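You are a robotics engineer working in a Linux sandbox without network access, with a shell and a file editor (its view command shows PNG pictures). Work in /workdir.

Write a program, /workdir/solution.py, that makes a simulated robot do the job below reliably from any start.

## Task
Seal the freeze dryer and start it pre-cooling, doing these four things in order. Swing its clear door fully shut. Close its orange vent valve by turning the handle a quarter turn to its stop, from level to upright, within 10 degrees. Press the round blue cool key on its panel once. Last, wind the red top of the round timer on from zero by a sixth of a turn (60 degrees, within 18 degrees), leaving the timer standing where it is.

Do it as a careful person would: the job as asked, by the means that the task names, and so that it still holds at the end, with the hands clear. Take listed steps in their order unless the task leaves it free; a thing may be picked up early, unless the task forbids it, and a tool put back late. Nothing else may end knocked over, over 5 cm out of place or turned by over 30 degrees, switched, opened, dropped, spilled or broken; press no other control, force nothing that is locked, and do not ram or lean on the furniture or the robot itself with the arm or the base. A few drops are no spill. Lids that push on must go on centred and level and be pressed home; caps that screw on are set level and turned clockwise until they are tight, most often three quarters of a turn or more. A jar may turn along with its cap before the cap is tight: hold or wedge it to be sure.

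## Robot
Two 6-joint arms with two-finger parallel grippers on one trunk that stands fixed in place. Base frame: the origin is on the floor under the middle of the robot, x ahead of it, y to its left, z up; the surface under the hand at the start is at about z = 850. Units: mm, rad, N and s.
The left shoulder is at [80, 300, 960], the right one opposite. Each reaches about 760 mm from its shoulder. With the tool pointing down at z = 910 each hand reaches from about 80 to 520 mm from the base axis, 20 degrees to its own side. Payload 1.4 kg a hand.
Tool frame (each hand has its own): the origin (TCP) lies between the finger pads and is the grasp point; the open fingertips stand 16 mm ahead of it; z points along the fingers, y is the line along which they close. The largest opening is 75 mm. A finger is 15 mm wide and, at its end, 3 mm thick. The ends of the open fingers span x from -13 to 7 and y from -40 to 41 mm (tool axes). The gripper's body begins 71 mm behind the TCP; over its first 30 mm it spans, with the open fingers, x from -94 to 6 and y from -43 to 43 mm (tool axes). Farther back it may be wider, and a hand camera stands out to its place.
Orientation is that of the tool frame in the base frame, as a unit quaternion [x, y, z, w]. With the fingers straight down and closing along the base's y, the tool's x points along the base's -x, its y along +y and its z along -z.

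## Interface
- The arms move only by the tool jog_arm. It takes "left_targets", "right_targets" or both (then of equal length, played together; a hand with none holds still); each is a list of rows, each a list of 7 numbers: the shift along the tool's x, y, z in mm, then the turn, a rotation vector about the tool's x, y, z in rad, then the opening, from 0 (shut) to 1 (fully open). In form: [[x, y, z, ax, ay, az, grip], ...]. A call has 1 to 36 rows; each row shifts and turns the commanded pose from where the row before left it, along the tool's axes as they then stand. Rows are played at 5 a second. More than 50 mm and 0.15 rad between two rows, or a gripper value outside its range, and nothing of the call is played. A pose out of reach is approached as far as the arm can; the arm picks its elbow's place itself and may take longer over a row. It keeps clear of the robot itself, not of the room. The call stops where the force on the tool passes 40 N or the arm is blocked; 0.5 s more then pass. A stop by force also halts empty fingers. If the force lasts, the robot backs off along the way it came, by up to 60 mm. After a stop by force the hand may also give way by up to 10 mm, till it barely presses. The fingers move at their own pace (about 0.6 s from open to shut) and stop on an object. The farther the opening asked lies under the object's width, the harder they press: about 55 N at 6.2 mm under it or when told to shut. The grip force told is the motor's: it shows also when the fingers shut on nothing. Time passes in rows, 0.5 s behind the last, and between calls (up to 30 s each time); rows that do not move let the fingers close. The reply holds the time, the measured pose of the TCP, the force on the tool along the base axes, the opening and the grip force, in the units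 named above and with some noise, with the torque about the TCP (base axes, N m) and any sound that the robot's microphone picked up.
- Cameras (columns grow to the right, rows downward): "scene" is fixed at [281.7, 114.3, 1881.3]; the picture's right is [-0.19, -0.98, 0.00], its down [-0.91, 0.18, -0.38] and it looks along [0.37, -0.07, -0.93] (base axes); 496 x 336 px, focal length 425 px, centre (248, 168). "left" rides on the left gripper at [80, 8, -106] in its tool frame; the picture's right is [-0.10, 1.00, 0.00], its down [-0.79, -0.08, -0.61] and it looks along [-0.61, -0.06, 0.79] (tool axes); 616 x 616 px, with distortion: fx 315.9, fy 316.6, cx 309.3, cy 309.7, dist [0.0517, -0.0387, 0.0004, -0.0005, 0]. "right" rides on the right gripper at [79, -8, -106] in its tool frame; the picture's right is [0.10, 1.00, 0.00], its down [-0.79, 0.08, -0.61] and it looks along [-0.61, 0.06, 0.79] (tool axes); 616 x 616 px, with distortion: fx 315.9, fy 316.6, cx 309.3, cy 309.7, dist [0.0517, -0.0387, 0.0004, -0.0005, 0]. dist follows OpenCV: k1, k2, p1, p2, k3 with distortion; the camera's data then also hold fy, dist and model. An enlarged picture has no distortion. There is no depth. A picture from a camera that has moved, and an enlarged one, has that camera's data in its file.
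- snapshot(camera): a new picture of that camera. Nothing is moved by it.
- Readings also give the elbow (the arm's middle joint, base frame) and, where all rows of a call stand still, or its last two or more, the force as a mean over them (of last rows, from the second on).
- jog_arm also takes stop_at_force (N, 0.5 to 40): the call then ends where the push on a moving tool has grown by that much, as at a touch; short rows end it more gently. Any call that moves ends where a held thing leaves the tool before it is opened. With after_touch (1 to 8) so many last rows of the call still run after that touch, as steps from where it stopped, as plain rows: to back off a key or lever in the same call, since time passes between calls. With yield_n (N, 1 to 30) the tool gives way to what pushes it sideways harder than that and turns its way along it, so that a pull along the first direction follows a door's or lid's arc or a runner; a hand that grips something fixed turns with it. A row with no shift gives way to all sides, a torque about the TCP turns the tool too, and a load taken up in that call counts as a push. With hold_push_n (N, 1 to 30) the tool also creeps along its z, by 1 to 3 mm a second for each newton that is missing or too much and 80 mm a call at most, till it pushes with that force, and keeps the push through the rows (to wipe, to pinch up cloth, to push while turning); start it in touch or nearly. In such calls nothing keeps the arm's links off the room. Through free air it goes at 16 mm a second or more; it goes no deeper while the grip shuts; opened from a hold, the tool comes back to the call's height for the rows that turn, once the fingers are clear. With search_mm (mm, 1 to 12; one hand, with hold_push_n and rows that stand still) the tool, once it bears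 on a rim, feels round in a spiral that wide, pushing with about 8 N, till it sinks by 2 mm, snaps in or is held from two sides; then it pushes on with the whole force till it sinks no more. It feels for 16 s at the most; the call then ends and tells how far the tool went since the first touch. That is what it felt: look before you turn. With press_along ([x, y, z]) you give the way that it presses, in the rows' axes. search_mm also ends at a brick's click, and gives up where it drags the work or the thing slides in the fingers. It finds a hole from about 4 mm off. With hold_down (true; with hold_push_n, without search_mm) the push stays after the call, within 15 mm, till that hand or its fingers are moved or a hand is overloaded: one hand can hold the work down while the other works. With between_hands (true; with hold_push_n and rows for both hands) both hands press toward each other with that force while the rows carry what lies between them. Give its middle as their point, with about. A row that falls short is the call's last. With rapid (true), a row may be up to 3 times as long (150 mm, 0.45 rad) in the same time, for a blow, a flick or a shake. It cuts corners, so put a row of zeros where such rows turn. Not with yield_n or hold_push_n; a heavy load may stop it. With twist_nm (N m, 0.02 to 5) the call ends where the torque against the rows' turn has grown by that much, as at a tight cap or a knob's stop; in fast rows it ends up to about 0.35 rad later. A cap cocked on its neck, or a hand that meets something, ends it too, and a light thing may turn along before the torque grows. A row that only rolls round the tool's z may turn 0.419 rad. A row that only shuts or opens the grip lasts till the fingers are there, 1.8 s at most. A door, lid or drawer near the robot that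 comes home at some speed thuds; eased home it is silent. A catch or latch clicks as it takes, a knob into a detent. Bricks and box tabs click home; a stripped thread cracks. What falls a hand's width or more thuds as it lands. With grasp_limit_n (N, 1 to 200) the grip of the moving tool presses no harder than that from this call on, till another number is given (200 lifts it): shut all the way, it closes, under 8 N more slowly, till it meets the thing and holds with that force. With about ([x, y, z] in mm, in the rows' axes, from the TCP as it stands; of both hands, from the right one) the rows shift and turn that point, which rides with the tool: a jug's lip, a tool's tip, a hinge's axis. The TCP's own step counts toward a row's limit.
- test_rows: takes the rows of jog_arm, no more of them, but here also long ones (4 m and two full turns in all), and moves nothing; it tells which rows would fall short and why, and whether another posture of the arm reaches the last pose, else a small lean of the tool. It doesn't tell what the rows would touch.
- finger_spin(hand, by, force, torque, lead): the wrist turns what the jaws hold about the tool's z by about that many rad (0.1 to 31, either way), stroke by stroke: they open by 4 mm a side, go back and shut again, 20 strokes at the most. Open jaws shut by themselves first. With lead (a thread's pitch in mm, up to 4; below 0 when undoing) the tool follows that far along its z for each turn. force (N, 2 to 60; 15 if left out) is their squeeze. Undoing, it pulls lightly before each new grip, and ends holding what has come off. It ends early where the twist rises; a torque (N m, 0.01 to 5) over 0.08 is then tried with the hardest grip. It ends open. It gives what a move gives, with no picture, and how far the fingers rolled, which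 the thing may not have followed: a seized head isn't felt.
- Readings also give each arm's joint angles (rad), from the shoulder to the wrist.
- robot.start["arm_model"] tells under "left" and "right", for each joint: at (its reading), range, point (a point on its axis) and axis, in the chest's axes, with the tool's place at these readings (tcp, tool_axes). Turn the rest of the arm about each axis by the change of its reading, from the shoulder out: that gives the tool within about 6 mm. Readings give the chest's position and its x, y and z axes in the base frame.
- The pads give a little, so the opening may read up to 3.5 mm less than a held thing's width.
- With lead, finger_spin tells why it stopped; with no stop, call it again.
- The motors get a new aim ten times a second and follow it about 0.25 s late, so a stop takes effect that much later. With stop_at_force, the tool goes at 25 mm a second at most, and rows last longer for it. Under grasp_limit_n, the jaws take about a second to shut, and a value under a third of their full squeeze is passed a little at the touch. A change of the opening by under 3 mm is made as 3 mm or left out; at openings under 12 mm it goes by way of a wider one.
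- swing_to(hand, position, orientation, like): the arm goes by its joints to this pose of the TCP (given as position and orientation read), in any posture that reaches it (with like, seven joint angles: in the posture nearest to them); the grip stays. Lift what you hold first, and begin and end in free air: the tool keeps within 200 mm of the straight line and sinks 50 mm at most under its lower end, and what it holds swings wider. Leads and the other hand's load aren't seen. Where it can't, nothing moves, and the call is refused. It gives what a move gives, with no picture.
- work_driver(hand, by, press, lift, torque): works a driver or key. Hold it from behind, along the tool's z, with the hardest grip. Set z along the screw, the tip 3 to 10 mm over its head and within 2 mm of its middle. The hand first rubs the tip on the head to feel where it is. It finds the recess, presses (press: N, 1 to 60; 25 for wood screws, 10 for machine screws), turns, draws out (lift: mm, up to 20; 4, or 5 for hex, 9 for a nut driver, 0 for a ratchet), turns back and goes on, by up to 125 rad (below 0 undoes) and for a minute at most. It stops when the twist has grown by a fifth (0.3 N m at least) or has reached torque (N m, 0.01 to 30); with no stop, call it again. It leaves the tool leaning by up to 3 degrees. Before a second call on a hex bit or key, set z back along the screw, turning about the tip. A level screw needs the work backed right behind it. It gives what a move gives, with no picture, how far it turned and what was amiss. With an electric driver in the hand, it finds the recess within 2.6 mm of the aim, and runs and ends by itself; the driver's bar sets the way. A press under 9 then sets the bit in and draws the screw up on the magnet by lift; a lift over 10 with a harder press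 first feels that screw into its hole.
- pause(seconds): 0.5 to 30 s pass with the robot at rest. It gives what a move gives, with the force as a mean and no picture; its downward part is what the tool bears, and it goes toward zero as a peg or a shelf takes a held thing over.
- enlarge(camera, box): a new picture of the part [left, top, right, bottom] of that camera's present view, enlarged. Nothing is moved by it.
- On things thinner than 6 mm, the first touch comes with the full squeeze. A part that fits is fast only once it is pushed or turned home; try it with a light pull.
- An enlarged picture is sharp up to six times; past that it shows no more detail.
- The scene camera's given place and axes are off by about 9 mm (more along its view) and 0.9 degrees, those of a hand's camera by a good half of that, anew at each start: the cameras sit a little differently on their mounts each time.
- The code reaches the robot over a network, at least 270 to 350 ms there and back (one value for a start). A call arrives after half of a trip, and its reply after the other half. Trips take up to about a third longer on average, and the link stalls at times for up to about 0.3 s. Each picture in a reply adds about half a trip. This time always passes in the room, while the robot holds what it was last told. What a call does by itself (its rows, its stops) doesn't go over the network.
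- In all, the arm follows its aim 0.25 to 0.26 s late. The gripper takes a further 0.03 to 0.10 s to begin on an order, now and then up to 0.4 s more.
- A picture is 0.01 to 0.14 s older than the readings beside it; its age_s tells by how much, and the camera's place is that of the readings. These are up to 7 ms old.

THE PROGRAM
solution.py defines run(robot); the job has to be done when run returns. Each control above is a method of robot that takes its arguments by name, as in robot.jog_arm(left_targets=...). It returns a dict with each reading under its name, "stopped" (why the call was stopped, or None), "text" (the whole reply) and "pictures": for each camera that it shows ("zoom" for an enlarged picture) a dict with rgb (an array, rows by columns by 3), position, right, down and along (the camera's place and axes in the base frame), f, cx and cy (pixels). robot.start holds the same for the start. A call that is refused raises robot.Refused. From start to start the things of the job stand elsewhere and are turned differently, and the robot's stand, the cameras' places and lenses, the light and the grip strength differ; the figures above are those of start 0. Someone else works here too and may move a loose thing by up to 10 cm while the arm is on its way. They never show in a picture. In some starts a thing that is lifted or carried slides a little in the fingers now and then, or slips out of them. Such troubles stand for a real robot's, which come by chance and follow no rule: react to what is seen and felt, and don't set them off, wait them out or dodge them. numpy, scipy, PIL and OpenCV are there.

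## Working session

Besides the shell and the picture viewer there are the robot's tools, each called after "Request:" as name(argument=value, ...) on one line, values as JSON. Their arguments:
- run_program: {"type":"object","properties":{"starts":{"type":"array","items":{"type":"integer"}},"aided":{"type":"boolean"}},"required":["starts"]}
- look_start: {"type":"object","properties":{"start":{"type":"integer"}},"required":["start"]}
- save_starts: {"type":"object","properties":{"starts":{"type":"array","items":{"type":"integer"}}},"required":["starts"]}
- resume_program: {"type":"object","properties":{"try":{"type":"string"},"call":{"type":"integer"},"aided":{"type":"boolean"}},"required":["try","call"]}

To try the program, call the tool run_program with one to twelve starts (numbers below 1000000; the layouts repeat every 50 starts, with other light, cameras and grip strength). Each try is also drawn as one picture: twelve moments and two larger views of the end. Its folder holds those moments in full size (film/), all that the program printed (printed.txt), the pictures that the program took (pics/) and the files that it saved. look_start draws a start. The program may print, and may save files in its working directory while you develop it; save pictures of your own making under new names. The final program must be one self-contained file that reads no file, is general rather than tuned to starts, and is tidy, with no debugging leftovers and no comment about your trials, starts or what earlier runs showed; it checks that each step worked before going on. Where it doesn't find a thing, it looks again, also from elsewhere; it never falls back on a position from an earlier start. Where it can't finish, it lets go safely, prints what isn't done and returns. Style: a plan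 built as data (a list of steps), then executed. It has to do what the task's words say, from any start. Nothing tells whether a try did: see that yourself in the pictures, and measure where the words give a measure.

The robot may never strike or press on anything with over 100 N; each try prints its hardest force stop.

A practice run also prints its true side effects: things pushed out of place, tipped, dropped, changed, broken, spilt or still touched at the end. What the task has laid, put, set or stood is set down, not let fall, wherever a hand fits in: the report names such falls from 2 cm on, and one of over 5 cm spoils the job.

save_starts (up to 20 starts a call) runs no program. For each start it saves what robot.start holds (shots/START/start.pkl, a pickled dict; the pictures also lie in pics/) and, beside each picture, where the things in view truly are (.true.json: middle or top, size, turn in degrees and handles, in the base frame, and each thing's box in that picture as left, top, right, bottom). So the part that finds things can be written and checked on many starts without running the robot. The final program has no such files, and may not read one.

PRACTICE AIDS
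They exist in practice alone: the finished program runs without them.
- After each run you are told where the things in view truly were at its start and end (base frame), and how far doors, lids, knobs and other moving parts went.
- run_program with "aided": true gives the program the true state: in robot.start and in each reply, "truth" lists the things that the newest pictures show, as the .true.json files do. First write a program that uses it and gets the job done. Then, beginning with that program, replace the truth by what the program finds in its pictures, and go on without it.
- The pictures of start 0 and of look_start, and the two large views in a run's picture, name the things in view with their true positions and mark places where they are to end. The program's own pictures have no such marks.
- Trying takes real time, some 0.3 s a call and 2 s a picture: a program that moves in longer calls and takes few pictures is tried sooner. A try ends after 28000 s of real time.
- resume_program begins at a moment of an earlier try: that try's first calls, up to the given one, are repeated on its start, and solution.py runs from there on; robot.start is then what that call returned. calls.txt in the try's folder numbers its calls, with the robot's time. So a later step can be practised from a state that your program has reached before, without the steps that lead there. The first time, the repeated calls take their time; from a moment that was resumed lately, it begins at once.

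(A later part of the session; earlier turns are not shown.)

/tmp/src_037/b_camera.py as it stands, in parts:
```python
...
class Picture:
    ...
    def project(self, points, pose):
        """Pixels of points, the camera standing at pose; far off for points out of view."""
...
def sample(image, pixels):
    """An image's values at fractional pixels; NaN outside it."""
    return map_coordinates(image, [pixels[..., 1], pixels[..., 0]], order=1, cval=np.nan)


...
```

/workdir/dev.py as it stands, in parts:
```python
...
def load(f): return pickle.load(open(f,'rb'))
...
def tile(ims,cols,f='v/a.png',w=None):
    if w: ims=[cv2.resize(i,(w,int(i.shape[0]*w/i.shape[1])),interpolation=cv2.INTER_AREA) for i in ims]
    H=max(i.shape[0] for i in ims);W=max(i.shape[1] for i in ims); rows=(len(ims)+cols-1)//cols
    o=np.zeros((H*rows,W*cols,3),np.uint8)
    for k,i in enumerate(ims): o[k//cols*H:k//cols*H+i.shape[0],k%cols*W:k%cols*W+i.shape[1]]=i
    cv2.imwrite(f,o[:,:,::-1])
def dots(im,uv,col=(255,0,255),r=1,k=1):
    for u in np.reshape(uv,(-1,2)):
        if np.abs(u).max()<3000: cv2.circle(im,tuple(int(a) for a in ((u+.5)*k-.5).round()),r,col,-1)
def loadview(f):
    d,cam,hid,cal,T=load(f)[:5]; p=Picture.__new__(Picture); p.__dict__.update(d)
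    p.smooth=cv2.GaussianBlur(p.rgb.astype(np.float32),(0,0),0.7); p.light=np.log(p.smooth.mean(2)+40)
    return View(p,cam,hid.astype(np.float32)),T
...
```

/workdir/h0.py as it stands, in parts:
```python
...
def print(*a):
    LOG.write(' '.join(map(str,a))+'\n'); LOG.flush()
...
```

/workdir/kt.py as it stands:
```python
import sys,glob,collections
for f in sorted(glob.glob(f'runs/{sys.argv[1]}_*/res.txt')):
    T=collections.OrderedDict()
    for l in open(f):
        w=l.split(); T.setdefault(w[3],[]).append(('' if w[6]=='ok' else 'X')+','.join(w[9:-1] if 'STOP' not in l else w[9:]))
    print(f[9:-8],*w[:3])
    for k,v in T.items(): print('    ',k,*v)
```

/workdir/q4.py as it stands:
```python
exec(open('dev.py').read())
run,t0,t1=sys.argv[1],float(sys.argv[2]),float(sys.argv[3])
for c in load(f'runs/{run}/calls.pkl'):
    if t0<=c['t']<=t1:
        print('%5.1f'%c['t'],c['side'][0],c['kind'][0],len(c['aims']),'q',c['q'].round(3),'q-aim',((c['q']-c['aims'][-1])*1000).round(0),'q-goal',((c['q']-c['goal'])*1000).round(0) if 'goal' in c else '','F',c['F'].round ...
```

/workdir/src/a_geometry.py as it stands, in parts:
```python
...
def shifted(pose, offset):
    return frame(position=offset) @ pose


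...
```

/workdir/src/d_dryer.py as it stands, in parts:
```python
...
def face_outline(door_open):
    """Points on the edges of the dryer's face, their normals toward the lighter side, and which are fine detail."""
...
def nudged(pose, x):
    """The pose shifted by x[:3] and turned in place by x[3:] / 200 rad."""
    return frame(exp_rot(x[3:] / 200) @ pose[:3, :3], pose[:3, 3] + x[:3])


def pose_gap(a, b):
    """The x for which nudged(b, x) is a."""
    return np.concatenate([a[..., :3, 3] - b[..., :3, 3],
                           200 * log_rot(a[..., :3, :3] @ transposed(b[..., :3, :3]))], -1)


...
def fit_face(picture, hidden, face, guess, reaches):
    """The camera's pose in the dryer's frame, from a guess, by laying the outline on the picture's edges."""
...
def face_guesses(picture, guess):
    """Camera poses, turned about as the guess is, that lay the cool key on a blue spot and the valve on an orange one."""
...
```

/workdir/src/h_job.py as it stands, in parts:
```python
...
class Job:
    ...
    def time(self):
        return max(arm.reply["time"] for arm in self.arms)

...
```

Request:
run_program(starts=[61,62,63,67,70,78], aided=true)

```text
start 61: the program ran to its end; ended at 457 s after 224 calls; force stops 0; side effects: none; picture: runs/044_start61/film.png
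truly, at the start (base frame, mm): freeze dryer door middle [700.0, 179.0, 1030.0], turned to 40.0 degrees (shut 0.0, open 115.0); vent valve middle [775.0, -100.0, 928.0], turned to 90.0 degrees (shut 0.0, open 90.0); cool key middle [796.0, -32.0, 1062.0], slid to -0.0 (shut 0.0, open 2.0); dial middle [691.0, 11.0, 898.0], turned to 0.0 degrees (shut 0.0, open 355.0); kitchen timer middle [691.0, 11.0, 867.0], turned 131.0 degrees; left cupboard door middle [429.0, 264.0, 460.0], turned to 0.0 degrees (shut 0.0, open 108.0); right cupboard door middle [429.0, -164.0, 460.0], turned to 0.0 degrees (shut 0.0, open 108.0)
truly, at the end (base frame, mm): freeze dryer door middle [786.0, 148.0, 1030.0], turned to 0.0 degrees (shut 0.0, open 115.0); vent valve middle [775.0, -100.0, 928.0], turned to 90.0 degrees (shut 0.0, open 90.0); cool key middle [796.0, -32.0, 1062.0], slid to -0.0 (shut 0.0, open 2.0); dial middle [691.0, 10.0, 898.0], turned to 0.2 degrees (shut 0.0, open 355.0); vacuum key middle [796.0, -94.0, 1062.0], slid to -0.0 (shut 0.0, open 2.0); freeze dryer power switch middle [793.0, -20.0, 920.0], turned to -11.0 degrees (shut 11.0, open -11.0); kitchen timer middle [691.0, 10.0, 867.0], turned 130.0 degrees; empty glass vial middle [930.0, -236.0, 874.0], turned -90.0 degrees; empty glass vial middle [930.0, -270.0, 874.0], turned -90.0 degrees; empty glass vial middle [970.0, -236.0, 874.0], turned -90.0 degrees; empty vial tray middle [950.0, -270.0, 861.0], turned -90.0 degrees; empty glass vial middle [930.0, -304.0, 874.0], turned -90.0 degrees; empty glass vial middle [970.0, -270.0, 874.0], turned -90.0 degrees; empty glass vial middle [970.0, -304.0, 874.0], turned -90.0 degrees
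truly, parts that move: freeze dryer door turns from 0 (shut) to 115 (open) degrees: 40 at the start, 0 to 40 on the way, 0 at the end; vent valve turns from 0 (shut) to 90 (open) degrees: 90 at the start, 90 to 90 on the way, 90 at the end; cool key slides from 0 (shut) to 2 (open) mm: -0 at the start, -0 to 1.5 on the way, -0 at the end; dial turns from 0 (shut) to 355 (open) degrees: 0 at the start, 0 to 0.2 on the way, 0.2 at the end; left cupboard door turns from 0 (shut) to 108 (open) degrees: 0 at the start, 0 to 0 on the way, 0 at the end; right cupboard door turns from 0 (shut) to 108 (open) degrees: 0 at the start, 0 to 0 on the way, 0 at the end; vacuum key slides from 0 (shut) to 2 (open) mm: -0 at the start, -0 to -0 on the way, -0 at the end; freeze dryer power switch turns from 11 (shut) to -11 (open) degrees: -11 at the start, -11 to -11 on the way, -11 at the end

start 62: the program ran to its end; ended at 457 s after 203 calls; force stops 0; side effects: none; picture: runs/044_start62/film.png
truly, at the start (base frame, mm): freeze dryer door middle [700.0, 179.0, 1030.0], turned to 40.0 degrees (shut 0.0, open 115.0); vent valve middle [775.0, -100.0, 928.0], turned to 90.0 degrees (shut 0.0, open 90.0); cool key middle [796.0, -32.0, 1062.0], slid to -0.0 (shut 0.0, open 2.0); dial middle [542.0, -46.0, 898.0], turned to 0.0 degrees (shut 0.0, open 355.0); kitchen timer middle [542.0, -46.0, 867.0], turned 58.0 degrees; left cupboard door middle [429.0, 264.0, 460.0], turned to 0.0 degrees (shut 0.0, open 108.0); right cupboard door middle [429.0, -164.0, 460.0], turned to 0.0 degrees (shut 0.0, open 108.0)
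truly, at the end (base frame, mm): freeze dryer door middle [786.0, 148.0, 1030.0], turned to 0.0 degrees (shut 0.0, open 115.0); vent valve middle [775.0, -100.0, 928.0], turned to 90.0 degrees (shut 0.0, open 90.0); cool key middle [796.0, -32.0, 1062.0], slid to -0.0 (shut 0.0, open 2.0); dial middle [542.0, -46.0, 898.0], turned to 0.0 degrees (shut 0.0, open 355.0); vacuum key middle [796.0, -94.0, 1062.0], slid to -0.0 (shut 0.0, open 2.0); freeze dryer power switch middle [793.0, -20.0, 920.0], turned to -11.0 degrees (shut 11.0, open -11.0); kitchen timer middle [542.0, -46.0, 867.0], turned 58.0 degrees; empty glass vial middle [930.0, -236.0, 874.0], turned -90.0 degrees; empty glass vial middle [930.0, -270.0, 874.0], turned -90.0 degrees; empty glass vial middle [970.0, -236.0, 874.0], turned -90.0 degrees; empty vial tray middle [950.0, -270.0, 861.0], turned -90.0 degrees; empty glass vial middle [930.0, -304.0, 874.0], turned -90.0 degrees; empty glass vial middle [970.0, -270.0, 874.0], turned -90.0 degrees; empty glass vial middle [970.0, -304.0, 874.0], turned -90.0 degrees; fourth manifold knob middle [810.0, -90.0, 1528.0], turned to 0.0 degrees (shut 0.0, open 180.0)
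truly, parts that move: freeze dryer door turns from 0 (shut) to 115 (open) degrees: 40 at the start, 0 to 40 on the way, 0 at the end; vent valve turns from 0 (shut) to 90 (open) degrees: 90 at the start, 90 to 90 on the way, 90 at the end; cool key slides from 0 (shut) to 2 (open) mm: -0 at the start, -0 to 1.5 on the way, -0 at the end; dial turns from 0 (shut) to 355 (open) degrees: 0 at the start, 0 to 0 on the way, 0 at the end; left cupboard door turns from 0 (shut) to 108 (open) degrees: 0 at the start, 0 to 0 on the way, 0 at the end; right cupboard door turns from 0 (shut) to 108 (open) degrees: 0 at the start, 0 to 0 on the way, 0 at the end; vacuum key slides from 0 (shut) to 2 (open) mm: -0 at the start, -0 to -0 on the way, -0 at the end; freeze dryer power switch turns from 11 (shut) to -11 (open) degrees: -11 at the start, -11 to -11 on the way, -11 at the end

start 63: the program ran to its end; ended at 468 s after 209 calls; force stops 0; side effects: none; picture: runs/044_start63/film.png
truly, at the start (base frame, mm): freeze dryer door middle [700.0, 179.0, 1030.0], turned to 40.0 degrees (shut 0.0, open 115.0); vent valve middle [775.0, -100.0, 928.0], turned to 90.0 degrees (shut 0.0, open 90.0); cool key middle [796.0, -32.0, 1062.0], slid to -0.0 (shut 0.0, open 2.0); dial middle [657.0, -149.0, 898.0], turned to 0.0 degrees (shut 0.0, open 355.0); kitchen timer middle [657.0, -149.0, 867.0], turned 32.0 degrees; left cupboard door middle [429.0, 264.0, 460.0], turned to 0.0 degrees (shut 0.0, open 108.0); right cupboard door middle [429.0, -164.0, 460.0], turned to 0.0 degrees (shut 0.0, open 108.0)
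truly, at the end (base frame, mm): freeze dryer door middle [786.0, 148.0, 1030.0], turned to 0.0 degrees (shut 0.0, open 115.0); vent valve middle [775.0, -100.0, 928.0], turned to 90.0 degrees (shut 0.0, open 90.0); cool key middle [796.0, -32.0, 1062.0], slid to -0.0 (shut 0.0, open 2.0); dial middle [657.0, -149.0, 898.0], turned to 0.0 degrees (shut 0.0, open 355.0); vacuum key middle [796.0, -94.0, 1062.0], slid to -0.0 (shut 0.0, open 2.0); freeze dryer power switch middle [793.0, -20.0, 920.0], turned to -11.0 degrees (shut 11.0, open -11.0); kitchen timer middle [657.0, -149.0, 867.0], turned 32.0 degrees; empty glass vial middle [930.0, -236.0, 874.0], turned -90.0 degrees; empty glass vial middle [930.0, -270.0, 874.0], turned -90.0 degrees; empty glass vial middle [970.0, -236.0, 874.0], turned -90.0 degrees; empty vial tray middle [950.0, -270.0, 861.0], turned -90.0 degrees; empty glass vial middle [930.0, -304.0, 874.0], turned -90.0 degrees; empty glass vial middle [970.0, -270.0, 874.0], turned -90.0 degrees; empty glass vial middle [970.0, -304.0, 874.0], turned -90.0 degrees; fourth manifold knob middle [810.0, -90.0, 1528.0], turned to 0.0 degrees (shut 0.0, open 180.0); third manifold knob middle [810.0, 17.0, 1528.0], turned to 0.0 degrees (shut 0.0, open 180.0)
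truly, parts that move: freeze dryer door turns from 0 (shut) to 115 (open) degrees: 40 at the start, 0 to 40 on the way, 0 at the end; vent valve turns from 0 (shut) to 90 (open) degrees: 90 at the start, 90 to 90 on the way, 90 at the end; cool key slides from 0 (shut) to 2 (open) mm: -0 at the start, -0 to 1.5 on the way, -0 at the end; dial turns from 0 (shut) to 355 (open) degrees: 0 at the start, 0 to 0 on the way, 0 at the end; left cupboard door turns from 0 (shut) to 108 (open) degrees: 0 at the start, 0 to 0 on the way, 0 at the end; right cupboard door turns from 0 (shut) to 108 (open) degrees: 0 at the start, 0 to 0 on the way, 0 at the end; vacuum key slides from 0 (shut) to 2 (open) mm: -0 at the start, -0 to -0 on the way, -0 at the end; freeze dryer power switch turns from 11 (shut) to -11 (open) degrees: -11 at the start, -11 to -11 on the way, -11 at the end

start 67: the program ran to its end; ended at 493 s after 228 calls; force stops 0; side effects: none; picture: runs/044_start67/film.png
truly, at the start (base frame, mm): freeze dryer door middle [700.0, 179.0, 1030.0], turned to 40.0 degrees (shut 0.0, open 115.0); vent valve middle [775.0, -100.0, 928.0], turned to 90.0 degrees (shut 0.0, open 90.0); cool key middle [796.0, -32.0, 1062.0], slid to -0.0 (shut 0.0, open 2.0); dial middle [582.0, -214.0, 898.0], turned to 0.0 degrees (shut 0.0, open 355.0); kitchen timer middle [582.0, -214.0, 867.0], turned -59.0 degrees; left cupboard door middle [429.0, 264.0, 460.0], turned to 0.0 degrees (shut 0.0, open 108.0); right cupboard door middle [429.0, -164.0, 460.0], turned to 0.0 degrees (shut 0.0, open 108.0)
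truly, at the end (base frame, mm): freeze dryer door middle [786.0, 148.0, 1030.0], turned to 0.0 degrees (shut 0.0, open 115.0); vent valve middle [775.0, -100.0, 928.0], turned to 90.0 degrees (shut 0.0, open 90.0); cool key middle [796.0, -32.0, 1062.0], slid to -0.0 (shut 0.0, open 2.0); dial middle [582.0, -214.0, 898.0], turned to 0.0 degrees (shut 0.0, open 355.0); vacuum key middle [796.0, -94.0, 1062.0], slid to -0.0 (shut 0.0, open 2.0); freeze dryer power switch middle [793.0, -20.0, 920.0], turned to -11.0 degrees (shut 11.0, open -11.0); kitchen timer middle [582.0, -214.0, 867.0], turned -59.0 degrees; empty glass vial middle [930.0, -236.0, 874.0], turned -90.0 degrees; empty glass vial middle [930.0, -270.0, 874.0], turned -90.0 degrees; empty glass vial middle [970.0, -236.0, 874.0], turned -90.0 degrees; empty vial tray middle [950.0, -270.0, 861.0], turned -90.0 degrees; empty glass vial middle [930.0, -304.0, 874.0], turned -90.0 degrees; empty glass vial middle [970.0, -270.0, 874.0], turned -90.0 degrees; empty glass vial middle [970.0, -304.0, 874.0], turned -90.0 degrees; spray bottle trigger middle [1110.0, -263.0, 1075.0], turned to -0.0 degrees (shut 0.0, open 20.0); fourth manifold knob middle [810.0, -90.0, 1528.0], turned to 0.0 degrees (shut 0.0, open 180.0)
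truly, parts that move: freeze dryer door turns from 0 (shut) to 115 (open) degrees: 40 at the start, 0 to 40 on the way, 0 at the end; vent valve turns from 0 (shut) to 90 (open) degrees: 90 at the start, 90 to 90 on the way, 90 at the end; cool key slides from 0 (shut) to 2 (open) mm: -0 at the start, -0 to 1.5 on the way, -0 at the end; dial turns from 0 (shut) to 355 (open) degrees: 0 at the start, 0 to 0 on the way, 0 at the end; left cupboard door turns from 0 (shut) to 108 (open) degrees: 0 at the start, 0 to 0 on the way, 0 at the end; right cupboard door turns from 0 (shut) to 108 (open) degrees: 0 at the start, 0 to 0 on the way, 0 at the end; vacuum key slides from 0 (shut) to 2 (open) mm: -0 at the start, -0 to -0 on the way, -0 at the end; freeze dryer power switch turns from 11 (shut) to -11 (open) degrees: -11 at the start, -11 to -11 on the way, -11 at the end

start 70: the program ran to its end; ended at 454 s after 213 calls; force stops 0; side effects: none; picture: runs/044_start70/film.png
truly, at the start (base frame, mm): freeze dryer door middle [700.0, 179.0, 1030.0], turned to 40.0 degrees (shut 0.0, open 115.0); vent valve middle [775.0, -100.0, 928.0], turned to 90.0 degrees (shut 0.0, open 90.0); cool key middle [796.0, -32.0, 1062.0], slid to -0.0 (shut 0.0, open 2.0); dial middle [498.0, -24.0, 898.0], turned to 0.0 degrees (shut 0.0, open 355.0); kitchen timer middle [498.0, -24.0, 867.0], turned 14.0 degrees; left cupboard door middle [429.0, 264.0, 460.0], turned to 0.0 degrees (shut 0.0, open 108.0); right cupboard door middle [429.0, -164.0, 460.0], turned to 0.0 degrees (shut 0.0, open 108.0)
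truly, at the end (base frame, mm): freeze dryer door middle [786.0, 148.0, 1030.0], turned to 0.0 degrees (shut 0.0, open 115.0); vent valve middle [775.0, -100.0, 928.0], turned to 90.0 degrees (shut 0.0, open 90.0); cool key middle [796.0, -32.0, 1062.0], slid to -0.0 (shut 0.0, open 2.0); dial middle [498.0, -24.0, 898.0], turned to 0.0 degrees (shut 0.0, open 355.0); vacuum key middle [796.0, -94.0, 1062.0], slid to -0.0 (shut 0.0, open 2.0); freeze dryer power switch middle [793.0, -20.0, 920.0], turned to -11.0 degrees (shut 11.0, open -11.0); kitchen timer middle [498.0, -24.0, 867.0], turned 14.0 degrees; empty glass vial middle [930.0, -236.0, 874.0], turned -90.0 degrees; empty glass vial middle [930.0, -270.0, 874.0], turned -90.0 degrees; empty vial tray middle [950.0, -270.0, 861.0], turned -90.0 degrees; empty glass vial middle [930.0, -304.0, 874.0], turned -90.0 degrees; empty glass vial middle [970.0, -270.0, 874.0], turned -90.0 degrees; empty glass vial middle [970.0, -304.0, 874.0], turned -90.0 degrees
truly, parts that move: freeze dryer door turns from 0 (shut) to 115 (open) degrees: 40 at the start, 0 to 40 on the way, 0 at the end; vent valve turns from 0 (shut) to 90 (open) degrees: 90 at the start, 90 to 90 on the way, 90 at the end; cool key slides from 0 (shut) to 2 (open) mm: -0 at the start, -0 to 1.5 on the way, -0 at the end; dial turns from 0 (shut) to 355 (open) degrees: 0 at the start, 0 to 0 on the way, 0 at the end; left cupboard door turns from 0 (shut) to 108 (open) degrees: 0 at the start, 0 to 0 on the way, 0 at the end; right cupboard door turns from 0 (shut) to 108 (open) degrees: 0 at the start, 0 to 0 on the way, 0 at the end; vacuum key slides from 0 (shut) to 2 (open) mm: -0 at the start, -0 to -0 on the way, -0 at the end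; freeze dryer power switch turns from 11 (shut) to -11 (open) degrees: -11 at the start, -11 to -11 on the way, -11 at the end

start 78: the program ran to its end; ended at 559 s after 280 calls; force stops 0; side effects: none; picture: runs/044_start78/film.png
truly, at the start (base frame, mm): freeze dryer door middle [700.0, 229.0, 1030.0], turned to 40.0 degrees (shut 0.0, open 115.0); vent valve middle [775.0, -50.0, 928.0], turned to 90.0 degrees (shut 0.0, open 90.0); cool key middle [796.0, 18.0, 1062.0], slid to -0.0 (shut 0.0, open 2.0); dial middle [486.0, 85.0, 898.0], turned to 0.0 degrees (shut 0.0, open 355.0); kitchen timer middle [486.0, 85.0, 867.0], turned -129.0 degrees; left cupboard door middle [429.0, 314.0, 460.0], turned to 0.0 degrees (shut 0.0, open 108.0)
truly, at the end (base frame, mm): freeze dryer door middle [786.0, 198.0, 1030.0], turned to 0.0 degrees (shut 0.0, open 115.0); vent valve middle [775.0, -50.0, 928.0], turned to 90.0 degrees (shut 0.0, open 90.0); cool key middle [796.0, 18.0, 1062.0], slid to -0.0 (shut 0.0, open 2.0); vacuum key middle [796.0, -44.0, 1062.0], slid to -0.0 (shut 0.0, open 2.0); freeze dryer power switch middle [793.0, 30.0, 920.0], turned to -11.0 degrees (shut 11.0, open -11.0); empty glass vial middle [930.0, -186.0, 874.0], turned -90.0 degrees; empty glass vial middle [930.0, -220.0, 874.0], turned -90.0 degrees; empty glass vial middle [970.0, -186.0, 874.0], turned -90.0 degrees; empty vial tray middle [950.0, -220.0, 861.0], turned -90.0 degrees; empty glass vial middle [930.0, -254.0, 874.0], turned -90.0 degrees; empty glass vial middle [970.0, -220.0, 874.0], turned -90.0 degrees; empty glass vial middle [970.0, -254.0, 874.0], turned -90.0 degrees
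truly, parts that move: freeze dryer door turns from 0 (shut) to 115 (open) degrees: 40 at the start, 0 to 40 on the way, 0 at the end; vent valve turns from 0 (shut) to 90 (open) degrees: 90 at the start, 90 to 90 on the way, 90 at the end; cool key slides from 0 (shut) to 2 (open) mm: -0 at the start, -0 to -0 on the way, -0 at the end; dial turns from 0 (shut) to 355 (open) degrees: 0 at the start, 0 to 0 on the way, 0 at the end; left cupboard door turns from 0 (shut) to 108 (open) degrees: 0 at the start, 0 to 0 on the way, 0 at the end; vacuum key slides from 0 (shut) to 2 (open) mm: -0 at the start, -0 to -0 on the way, -0 at the end; freeze dryer power switch turns from 11 (shut) to -11 (open) degrees: -11 at the start, -11 to -11 on the way, -11 at the end; second manifold knob turns from 0 (shut) to 180 (open) degrees: 0 at the start, 0 to 0 on the way, 0 at the end
```

```bash
cd /workdir && python3 kt.py 044; grep -n "timer\|v[0-9][0-9]\|!!" runs/037_start21/log.txt | sed -n 1,70p | cut -c1-170
```

```text
start61 right 0 k13.0
     -1.5/30 -9,-16c 1c -10,-16c -11,-10c -10,-12c -9,-17c -9,-9c -8,-7c -9,-14c -6,-11c -10,-14c -10,-8c
     -0.8/27.5 -9,-22c -12c -11,-12c -9c -10,-17c -10,-18c -11,-16c -10,-19c -12c -10,-28c -9c -11,-18c
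start62 right 75 k11.3
     -1.5/30 -20c -25c -21c -23c -30c -20c -17c -29c -14c -15c -16c -8c
     -0.8/27.5 -25c -25c -32c -20c -20c -23c -24c -24c -22c -26c -20c -23c
start63 right 75 k13.7
     -1.5/30 -9c -10c -12c -9,-25c -13c -19c -10c -15c -14c -5c -8c -10c
     -0.8/27.5 -15c -17c -10c -13c -15c -20c -6c -19c -16c -18c -15c -12c
start67 right 75 k14.6
     -1.5/30 -8,-6c -7,-10c -6,-9c -12,-2,-11c -11,-10c -5,-9c -6,-9c -7,-7c -7,-11c -8,-8c -7,-9,-17c -8,-7c
     -0.8/27.5 -9,-11c -13,-5c -7,-8c -11,-11c -11,-4c -12,-9c X-7,-10c X-6,-8c -9,-7c -8c -9,-14c -6,-2c
start70 right 0 k12.0
     -1.5/30 -10c X-10c -15,-13c -10,-18c -16c -10c -11c X-10c X-11c -9c -9c -1,-15c
     -0.8/27.5 -11c X-9,-19c -9,-20c -4,-4c -12c -9c -10c X-10c -9c -13c -11c X-10c
start78 left 0 k8.1
     -1.5/30 X-11,-9,-10,-4 X-13,-9,-9,-14 X-10,-10,-11,-12 X-9,-10,-13,-12 X-11,8,-10,-10 X-9,-11,-11,-16 X-10,-10,-10,-17 X-10,-10,-10,1 X-9,-10,-9,-10 X-11,-10,-10,-11 X-9,-9,-10,-4 X-10,-0,-7,-10
     -0.8/27.5 X-10,-10,-9,-13 X-11,-10,-9,-12 X-11,-10,3,-10 X-11,-11,-10,-8 X-4,-9,-11,-14 X-10,-10,6,-17 X-10,-11,-8,-14 X-9,-10,-11,-11 X-10,2,-11,-11 X-10,-9,-6,-11 X-10,-9,-17,-11 X-10,-9,-12,5
1:    0 look v01 l 199 0.65 moved [-753.1  -23.4   -0.6   -6.4   -5.6    3.9] D [ 749.8    9.2 1062.5] [-0.  -0.2 -0.1 -1.7 -0.9  1.7]
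2:    0 look v02 r 247 0.81 moved [-761.9  -19.9    5.9    3.   -12.3    3.5] D [ 775.1   15.8 1061.4] [ 0.  -0.2 -0.2 -3.4 -0.6  0.8]
4:    0 spot_timer [725.5  23.3 795.4] 
11:   69 look v03 r 171 0.86 moved [ 5.2 -3.8 -2.5  0.5  0.  -0.3] D [ 761.1   34.  1062.2] [ 0.  -0.2 -0.3 -2.9 -2.6 -0.1]
15:   76 look v04 r 201 0.87 moved [ 1.2  0.  -0.5  0.8 -0.1  0.8] D [ 761.    33.  1062.2] [ 0.  -0.2 -0.3 -2.9 -2.6  0.1]
17:   76 spot_timer [726.   23.3 793.8] 
18:   76 spot_timer [723.9  23.6 800.4] 
20:   82 spot_timer [ -58.    -9.8 -209.1] 
23:   93 look v06 r NONE
24:   93 spot_timer [728.1  22.9 788.6] 
31:  129 look v07 r 197 0.84 moved [ 0.4  0.3 -0.6  0.2  0.  -0.1] D [ 760.8   33.4 1062.1] [ 0.  -0.1 -0.3 -3.  -2.6  0.1]
37:  152 look v08 l 160 0.86 moved [-8.9 -1.6 -1.8 -0.3  0.5  1.5] D [ 758.2   11.9 1057.8] [ 0.   0.4  0.3 -2.6 -0.3  1.7]
39:  159 look v09 l 132 0.80 moved [-1.7 -4.5 -0.3 -0.3 -0.2  0.7] D [ 759.6   16.9 1058.1] [-0.   0.4  0.2 -2.5  0.2  1.8]
41:  165 look v10 l 97 0.70 moved [-0.3 -0.8 -0.2  0.1 -0.3  0.1] D [ 759.6   17.3 1058.3] [ 0.   0.4  0.2 -2.5  0.3  1.7]
47:  198 look v11 r 208 0.89 moved [-0.1  0.4 -0.4  0.2 -0.1 -0.1] D [ 761.    33.2 1062.1] [ 0.  -0.1 -0.3 -3.  -2.6  0.1]
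50:  198 spot_timer [725.1  23.6 797.1] 
54:  220 spot_timer None 
55:  220 spot_timer None 
57:  234 spot_timer [727.4  23.  791.6] 
59:  238 spot_timer [ -54.1  -14.4 -210.4] 
62:  245 spot_timer None 
63:  245 spot_timer None 
65:  258 spot_timer [733.1  21.6 774.6] 
67:  263 spot_timer [ -54.4  -14.1 -210.7] 
70:  270 spot_timer None 
71:  270 spot_timer None 
73:  283 spot_timer [732.8  21.9 774.8] 
75:  287 spot_timer [ -54.7  -14.1 -210.4] 
78:  294 spot_timer None 
79:  294 spot_timer None 
81:  307 spot_timer [730.5  22.2 782.5] 
83:  312 spot_timer [ -54.6  -14.  -210.2] 
86:  318 spot_timer None 
87:  318 spot_timer None 
95:  352 spot_timer None 
97:  357 spot_timer [734.5  22.3 784.2] 
99:  362 spot_timer [ -48.2  -14.9 -211. ] 
102:  369 spot_timer None 
103:  369 spot_timer None 
105:  382 spot_timer [740.3  21.2 768.7] 
107:  387 spot_timer [ -49.2  -13.8 -210.3] 
110:  394 spot_timer None 
111:  394 spot_timer None 
113:  407 spot_timer [736.9  22.  778.6] 
115:  412 spot_timer [ -49.1  -13.9 -210.4] 
118:  418 spot_timer None 
119:  418 spot_timer None 
121:  431 == wind the timer False ()
```

```bash
cd /workdir && head -40 runs/044_start78/log.txt | cut -c1-200; grep look runs/043_start28/log.txt | head; python3 q4.py 044_start78 115 140
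```

```text
    0 look v01 l 211 0.71 moved [-801.6  -29.7  -19.   -14.    19.9   12.2] D [ 786.2   -0.5 1062.5] [ 0.   0.   0.3  4.5 -1.4  3.7]
    0 look v02 r 236 0.77 moved [-814.2  -19.4    3.4    4.5   -7.     0.4] D [ 808.7   20.1 1062. ] [ 0.  -0.1 -0.1 -2.3 -0.7  1.3]
    0 door_angle 41.0 
    0 spot_timer [482.9  89.7 821.7] 
    0 == find the dryer True (40.0 90.0 -0.0 0.0 (486.0 85.0) -129.0)
   29 travel l [-192.7  261.6  -13.1] F [-4.5 -1.  -0.2] gap 74.9 bend 2.00  err [-1.  -0.6 -1.1 -0.5  1.5 -0.6]
   45 follow l [-48.  165.1 -13. ] F [-7.3  2.5 -0.9] gap 0.0 bend 1.29 (heard: click)
   53 back_off l [-121.1  167.3  -13.1] F [ 4.4 -1.3 -0.9] gap 0.0 bend 1.74 
   67 travel l [-420.2  279.3   18. ] F [-0.3  0.5  2.6] gap 74.9 bend 2.28  err [ 1.7  0.5 -2.  -0.4  0.3  0. ]
   73 travel r [-259.8 -140.5   -1.4] F [-4.1 -0.9 -1.1] gap 74.9 bend 1.68  err [ 0.2 -0.5 -1.4  0.5  0.5 -0.7]
   73 look v03 r 173 0.86 moved [ 4.4 -0.4 -1.   0.1  0.1 -0.4] D [ 801.6   24.5 1062. ] [-0.  -0.  -0.2 -2.1 -1.4  0.9]
   73 door_angle 0.0 
   73 == shut the door True (0.0 90.0 -0.0 0.0 (486.0 85.0) -129.0)
   79 travel r [-170.4 -110.   -19.2] F [-6.2 -2.8 -2.1] gap 74.9 bend 1.17  err [-0.4 -0.   0.8 -0.1  0.4 -0.1]
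   79 look v04 r 191 0.85 moved [1.4 1.2 0.2 1.2 0.2 0.3] D [ 801.3   22.6 1062.1] [-0.  -0.1 -0.1 -2.3 -1.3  1.2]
   79 valve_angle 1.0 
   79 key_touch (left 0 [-25.5   3.2  -0.7]) 1.5s
   91 travel r [-423.4 -338.7   22.4] F [0.5 0.7 1.2] gap 74.9 bend 2.25  err [-0.  -1.   2.4 -0.1 -1.7 -0.5]
  104 travel l [-100.5    3.1    3.1] F [-3.   1.9  2. ] gap 0.0 bend 1.42  err [-0.1 -0.2  3.8 -0.7 -0.6  0.8]
  104 look v05 l NONE
  104 look v06 l NONE
  104 look v07 l NONE
  117 settle l [-39.    4.9  -2.5] F [ 7.8 -4.2 -1.2] gap 0.0 bend 0.97  err [ 1.5  0.3 -0.7  0.1  1.3 -0.3]
  118 settle l [-38.3   5.2   0.5] F [-7.5  3.3 -0.1] gap 0.0 bend 0.96  err [-0.8  0.6  2.3 -0.6 -0.7  0.1]
  126 poke l [-44.6   5.6   2.3] F [ 8.2 -3.5 -0.1] gap 0.0 bend 1.02  [-25.5   4.6  -1.8]
  135 settle l [-40.7   2.1  -2.1] F [-8.2  2.5 -0.3] gap 0.0 bend 0.97  err [-0.7 -0.6 -1.1  1.2  0.2  0.9]
  137 settle l [-36.4   2.7  -0.9] F [-4.8  1.2 -0.2] gap 0.0 bend 0.93  err [ 0.7  0.  -0.   0.7 -0.5 -0.4]
  144 poke l [-43.2   2.6   7.2] F [ 9.6 -4.8 -0.6] gap 0.0 bend 0.99  [-25.    2.7  -0.9]
  154 settle l [-40.7   1.8  -1.2] F [-8.2  3.3  0.1] gap 0.0 bend 0.97  err [-0.5 -1.2 -0.7  0.3  0.2  1.1]
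  155 settle l [-37.5   3.5  -0.4] F [-5.9  3.6  0.6] gap 0.0 bend 0.94  err [-0.4  0.5  0.2  0.5 -0.3  0.8]
  163 poke l [-43.    4.2  11.7] F [10.3 -3.7  1.3] gap 0.0 bend 0.98  [-25.2   3.   -0.6]
  172 settle l [-42.5   3.9  -0.9] F [-8.3  3.5  0.6] gap 0.0 bend 0.99  err [-1.5 -0.1 -0.3  0.6  0.6  0.8]
  174 settle l [-38.4   4.4  -1.1] F [-8.5  3.8  0.2] gap 0.0 bend 0.96  err [-0.5  0.4 -0.5  0.6  0.6  0.9]
  181 poke l [-45.4   3.3   9.2] F [ 7.9 -4.   0.1] gap 0.0 bend 1.01  [-26.    4.   -0.6]
  191 settle l [-41.2   2.9  -1.1] F [-6.   2.4  0.8] gap 0.0 bend 0.98  err [-0.6 -1.2  0.2  0.9  0.6  1.2]
  192 settle l [-37.7   4.1  -2.5] F [-6.5  2.8  0.6] gap 0.0 bend 0.95  err [-0.1  0.  -1.2 -0.2  0.4 -0.1]
  200 poke l [-46.1   5.2   8.4] F [ 8.4 -3.1  0.6] gap 0.0 bend 1.02  [-25.7   4.1  -1.3]
  209 settle l [-41.1   1.8  -1.6] F [-8.   3.6 -0.3] gap 0.0 bend 0.97  err [-0.6 -0.3 -0.6  0.6 -0.6  0.8]
  210 settle l [-37.6   2.4  -1.2] F [-8.7  2.8  0.5] gap 0.0 bend 0.94  err [-0.   0.3 -0.2 -0.2  0.4 -0.1]
  218 poke l [-41.4   2.3   3.3] F [11.1 -5.3  0. ] gap 0.0 bend 0.97  [-25.5   2.1  -1. ]
    0 look v01 l 169 0.57 moved [-803.   -25.2  -13.7  -12.2   23.3   11.8] D [ 790.1   -1.9 1062.2] [ 0.   0.1  0.3  4.8 -1.1  3.5]
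    0 look v02 r 256 0.84 moved [-813.   -17.7    0.7    6.3  -11.1   -0.6] D [ 802.8   21.8 1062.4] [ 0.  -0.2 -0.2 -3.1 -0.9  1.7]
   68 look v03 r 185 0.86 moved [ 2.8 -1.1 -4.1 -0.4 -0.7 -0.2] D [ 797.6   27.7 1063. ] [ 0.   0.1 -0.2 -3.1 -1.8  1.1]
   74 look v04 r 198 0.91 moved [ 1.3  1.6 -2.1 -0.  -1.7  0.3] D [ 798.    25.3 1063.4] [ 0.   0.2 -0.  -3.4 -1.5  1.1]
   97 look v05 l 152 0.74 moved [-14.9 -18.8  -3.2  -9.1   1.8  -1.7] D [ 804.3   21.8 1061.6] [0.  0.2 0.2 4.1 2.  5.1]
   97 look v06 l 128 0.67 moved [ 0.7 -0.4  0.7  0.4  0.9 -0.1] D [ 804.3   22.  1061.1] [0.1 0.3 0.2 4.1 2.  5.1]
   97 look v07 l 131 0.71 moved [ 3.   1.9  1.6  0.7  1.2 -2.8] D [ 804.    21.3 1060.3] [0.  0.3 0.2 4.3 1.9 5.2]
117.1 l f 3 q [ 0.49  1.06  0.97 -0.86  1.85 -0.15] q-aim [  3.  15. -18.   7.   6.  -5.] q-goal [ -2.   4. -12.  15.  -3.   3.] F [ 8. -4. -1.] 
118.5 l f 3 q [ 0.49  1.07  0.96 -0.87  1.85 -0.15] q-aim [  3. -16.   7.   1.   6.  -2.] q-goal [-0. -6.  7. -5.  1.  1.] F [-7.  3. -0.] 
120.5 l p 6 q [ 0.48  1.17  0.77 -0.77  1.85 -0.15] q-aim [ 4. -7. -6. -4.  9. -5.] q-goal  F [-11.   3.   0.] 
121.7 l p 2 q [ 0.47  1.18  0.74 -0.76  1.83 -0.15] q-aim [  1. -10.  -2.  -5.   0.  -6.] q-goal  F [-9.  3.  0.] 
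123.0 l p 2 q [ 0.47  1.2   0.71 -0.74  1.84 -0.14] q-aim [ -0. -18.  13.  -9.  -4.  -2.] q-goal  F [-10.   5.   0.] 
124.1 l p 2 q [ 0.47  1.23  0.66 -0.72  1.84 -0.15] q-aim [  1. -11.  11. -15.  -3.  -1.] q-goal  F [-4.  1.  0.] 
125.8 l p 4 q [ 0.49  1.04  1.02 -0.91  1.86 -0.15] q-aim [ -5.  12. -18.   5.  -3.   3.] q-goal  F [ 8. -4. -0.] 
128.5 l f 9 q [ 0.51  0.94  1.22 -0.99  1.87 -0.16] q-aim [ -7.  22. -15.  15. -11.   7.] q-goal [-3.  7. -5.  4. -8.  3.] F [ 6. -2. -1.] 
135.2 l f 18 q [ 0.49  1.06  0.97 -0.87  1.86 -0.16] q-aim [  4. -13.   8. -10.   6.  -4.] q-goal [ 3. -1.  4. -2.  5. -7.] F [-8.  3. -0.] 
136.8 l f 4 q [ 0.49  1.08  0.93 -0.85  1.85 -0.15] q-aim [  3.  -9.   0. -10.   3.  -8.] q-goal [-1.  4. -6. -0. -4. -3.] F [-5.  1. -0.] 
138.8 l p 6 q [ 0.48  1.18  0.75 -0.76  1.85 -0.15] q-aim [  5. -12.   7. -10.  11.  -7.] q-goal  F [-10.   3.  -0.] 
140.0 l p 2 q [ 0.48  1.2   0.71 -0.74  1.84 -0.15] q-aim [  4. -13.   9. -15.   6.  -8.] q-goal  F [-10.   4.  -0.] 
```

View /workdir/runs/044_start78/film.png

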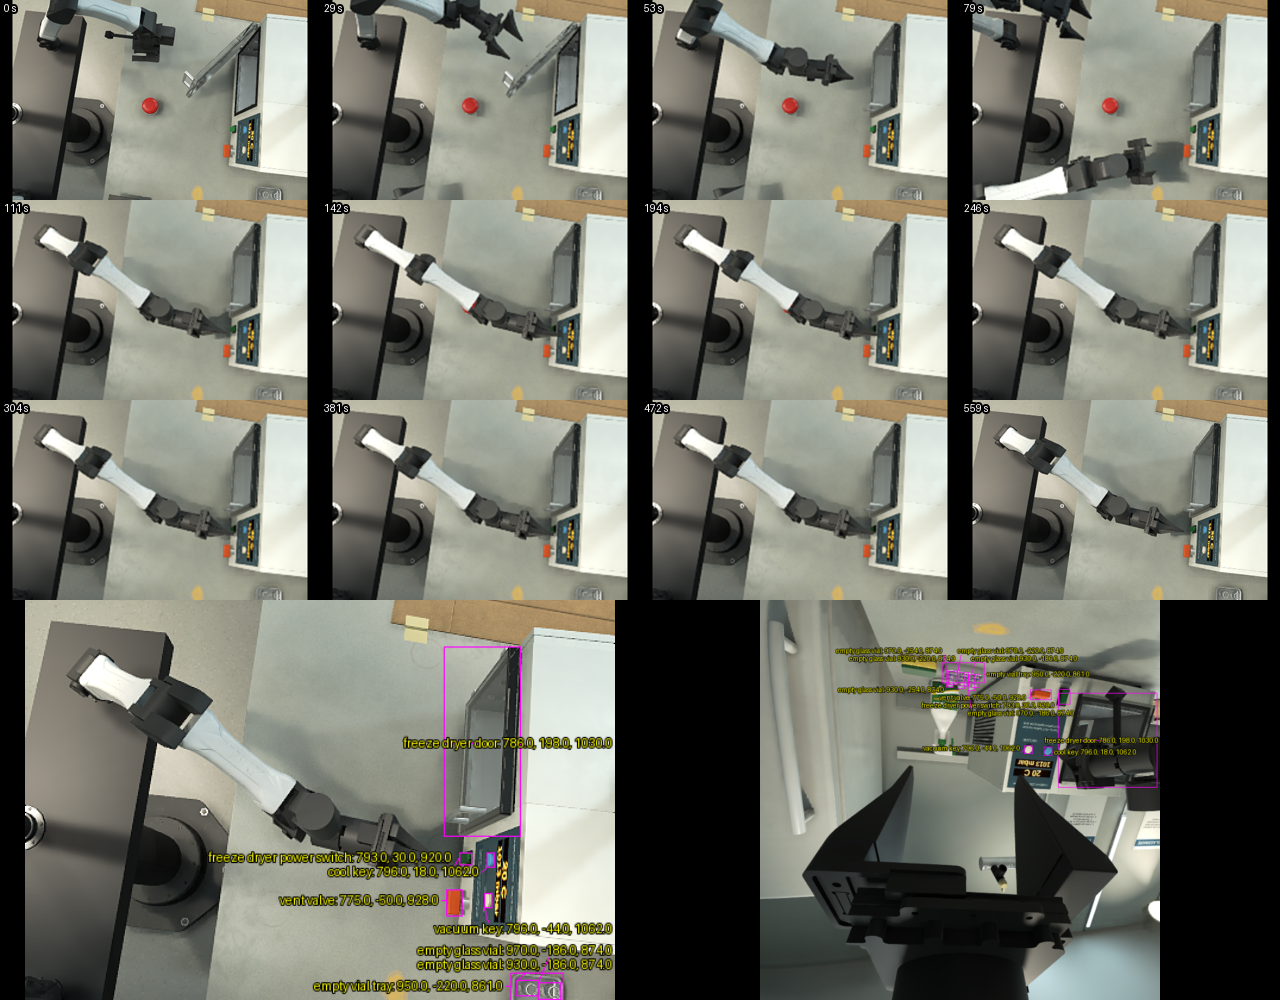

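```bash
cd /workdir && python3 - <<'E'
exec(open('dev.py').read())
ims=[]
for f in ['044_start78/v05','044_start78/v06','044_start78/v07','037_start21/v06']:
    v,T=loadview('runs/'+f+'.pkl'); im=v.picture.rgb.copy(); face=face_outline(False)
    dots(im,v.picture.project(face.points,v.camera)); ims.append(im)
    t=time.time(); gs=face_guesses(v.picture,v.camera)
    print(f,len(gs),[ (lambda s: s and (s.hits,round(s.share,2),pose_gap(s.camera,v.camera).round(0)))(fit_face(v.picture,v.hidden,face,g,(20,14,9,6,4,2.5,2))) for g in gs+[v.camera]],time.time()-t)
tile(ims,2)
E
```

```text
044_start78/v05 1 [(64, np.float64(0.32), array([ 18.,  -6., -40.,   1., -49.,  -9.])), (32, np.float64(0.16), array([ 12.,  12., -35.,   3., -30., -11.]))] 0.1872861385345459
044_start78/v06 1 [(60, np.float64(0.26), array([-112.,  -52.,  -56.,  -11.,   12.,    1.])), (26, np.float64(0.15), array([ 34.,  -1.,  -5.,  -3., -34.,  -7.]))] 0.20043063163757324
044_start78/v07 0 [(23, np.float64(0.14), array([ 42.,  21., -14.,  25., -44., -17.]))] 0.09232139587402344
037_start21/v06 2 [(49, np.float64(0.8), array([-2.,  0.,  3., -1.,  3.,  2.])), None, (49, np.float64(0.8), array([-2.,  0.,  3., -1.,  3.,  2.]))] 0.1617903709411621
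```

View /workdir/v/a.png

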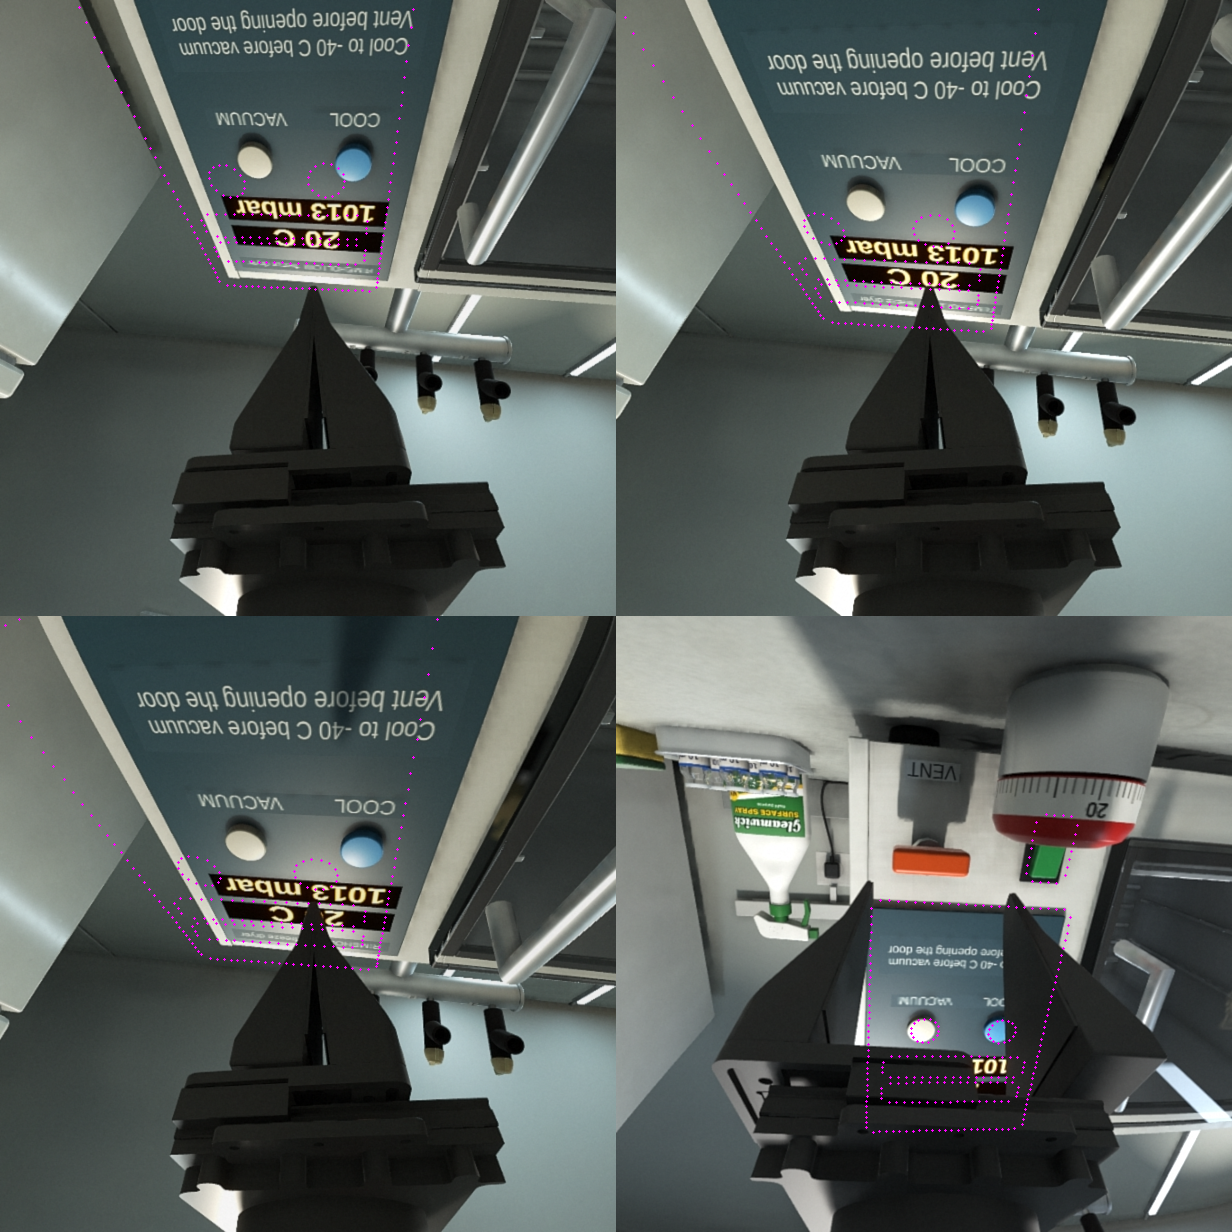

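```bash
cd /workdir && cat > q30.py <<'E'
exec(open('dev.py').read())
from multiprocessing import Pool
def good(s): return s is not None and s.hits>=70 and s.share>=0.5
def shifts(picture,hidden,face,guess,n=3):
    pts,nor=face.points[~face.fine],face.normals[~face.fine]
    offs=np.array(list(product(range(-24,25,12),range(-39,40,3),range(-39,40,3))))
    light=cv2.GaussianBlur(picture.light,(0,0),2); light[hidden>0]=np.nan
    a,b=(sample(light,picture.project(pts+s*nor-offs[:,None],guess)) for s in (-2.5,2.5))
    sc=np.clip(np.nan_to_num(b-a),-0.3,0.3).sum(1).reshape(5,-1)
    return [shifted(guess,offs.reshape(5,-1,3)[i,np.argmax(sc[i])]) for i in np.argsort(-sc.max(1))[:n]]
def one(f):
    rec=load(f)
    if not rec[3]: return None
    v,T=loadview(f); rng=np.random.default_rng(abs(hash(f))%1000); face=face_outline(f[-6:-4] in('01','02'))
    g=nudged(v.camera,np.r_[rng.normal(0,1,3)*(10,14,10),rng.normal(0,1,3)*6])
    R=(20,14,9,6,4,2.5,2)
    def res(gs):
        s=max(filter(good,[fit_face(v.picture,v.hidden,face,p,R) for p in gs]),key=lambda s:s.hits,default=None)
        return 'none' if s is None else 'ok' if np.abs(pose_gap(s.camera,v.camera)).max()<4 else 'WRONG'
    s=fit_face(v.picture,v.hidden,face,g,(10,6,4,2.5,2))
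    first='none' if not good(s) else 'ok' if np.abs(pose_gap(s.camera,v.camera)).max()<4 else 'WRONG'
    t=time.time(); sh=shifts(v.picture,v.hidden,face,g); t=time.time()-t
    return f,first,res(face_guesses(v.picture,g)),res([shifted(g,(0,y,z)) for y,z in product((-16,0,16),repeat=2)]),res(sh),t
if __name__=='__main__':
    import collections
    fs=sorted(glob.glob('runs/04[234]_*/v*.pkl')+glob.glob('runs/037_*/v*.pkl'))
    R=[r for r in Pool(os.cpu_count()).map(one,fs) if r]
    for k in range(1,5): print(collections.Counter(r[k] for r in R))
    print(np.mean([r[5] for r in R]))
    for r in R:
        if 'WRONG' in r or r[4]!='ok': print(r)
E
nproc; OMP_NUM_THREADS=1 timeout 550 python3 q30.py
```

```text
2
Counter({'none': 216, 'ok': 78, 'WRONG': 6})
Counter({'ok': 266, 'none': 33, 'WRONG': 1})
Counter({'ok': 274, 'none': 23, 'WRONG': 3})
Counter({'ok': 292, 'none': 6, 'WRONG': 2})
0.13963196357091268
('runs/037_start0/v09.pkl', 'WRONG', 'ok', 'ok', 'ok', 0.12123918533325195)
('runs/037_start21/v01.pkl', 'none', 'ok', 'none', 'WRONG', 0.17898130416870117)
('runs/037_start25/v07.pkl', 'none', 'none', 'ok', 'none', 0.14031076431274414)
('runs/042_start1/v03.pkl', 'none', 'WRONG', 'WRONG', 'WRONG', 0.15067791938781738)
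('runs/042_start1/v13.pkl', 'WRONG', 'ok', 'ok', 'ok', 0.12755465507507324)
('runs/042_start13/v16.pkl', 'WRONG', 'ok', 'ok', 'ok', 0.16057896614074707)
('runs/042_start17/v09.pkl', 'none', 'ok', 'ok', 'none', 0.11974954605102539)
('runs/042_start17/v11.pkl', 'none', 'none', 'ok', 'none', 0.1309797763824463)
('runs/042_start28/v02.pkl', 'none', 'ok', 'none', 'none', 0.20447540283203125)
('runs/042_start28/v12.pkl', 'none', 'ok', 'none', 'none', 0.1835010051727295)
('runs/042_start28/v13.pkl', 'none', 'ok', 'WRONG', 'ok', 0.12429451942443848)
('runs/043_start28/v04.pkl', 'WRONG', 'ok', 'ok', 'ok', 0.1113743782043457)
('runs/043_start28/v07.pkl', 'ok', 'ok', 'WRONG', 'ok', 0.12053298950195312)
('runs/044_start62/v01.pkl', 'WRONG', 'ok', 'ok', 'ok', 0.16791629791259766)
('runs/044_start62/v06.pkl', 'none', 'ok', 'none', 'none', 0.12600922584533691)
('runs/044_start70/v04.pkl', 'WRONG', 'ok', 'ok', 'ok', 0.1126394271850586)
```

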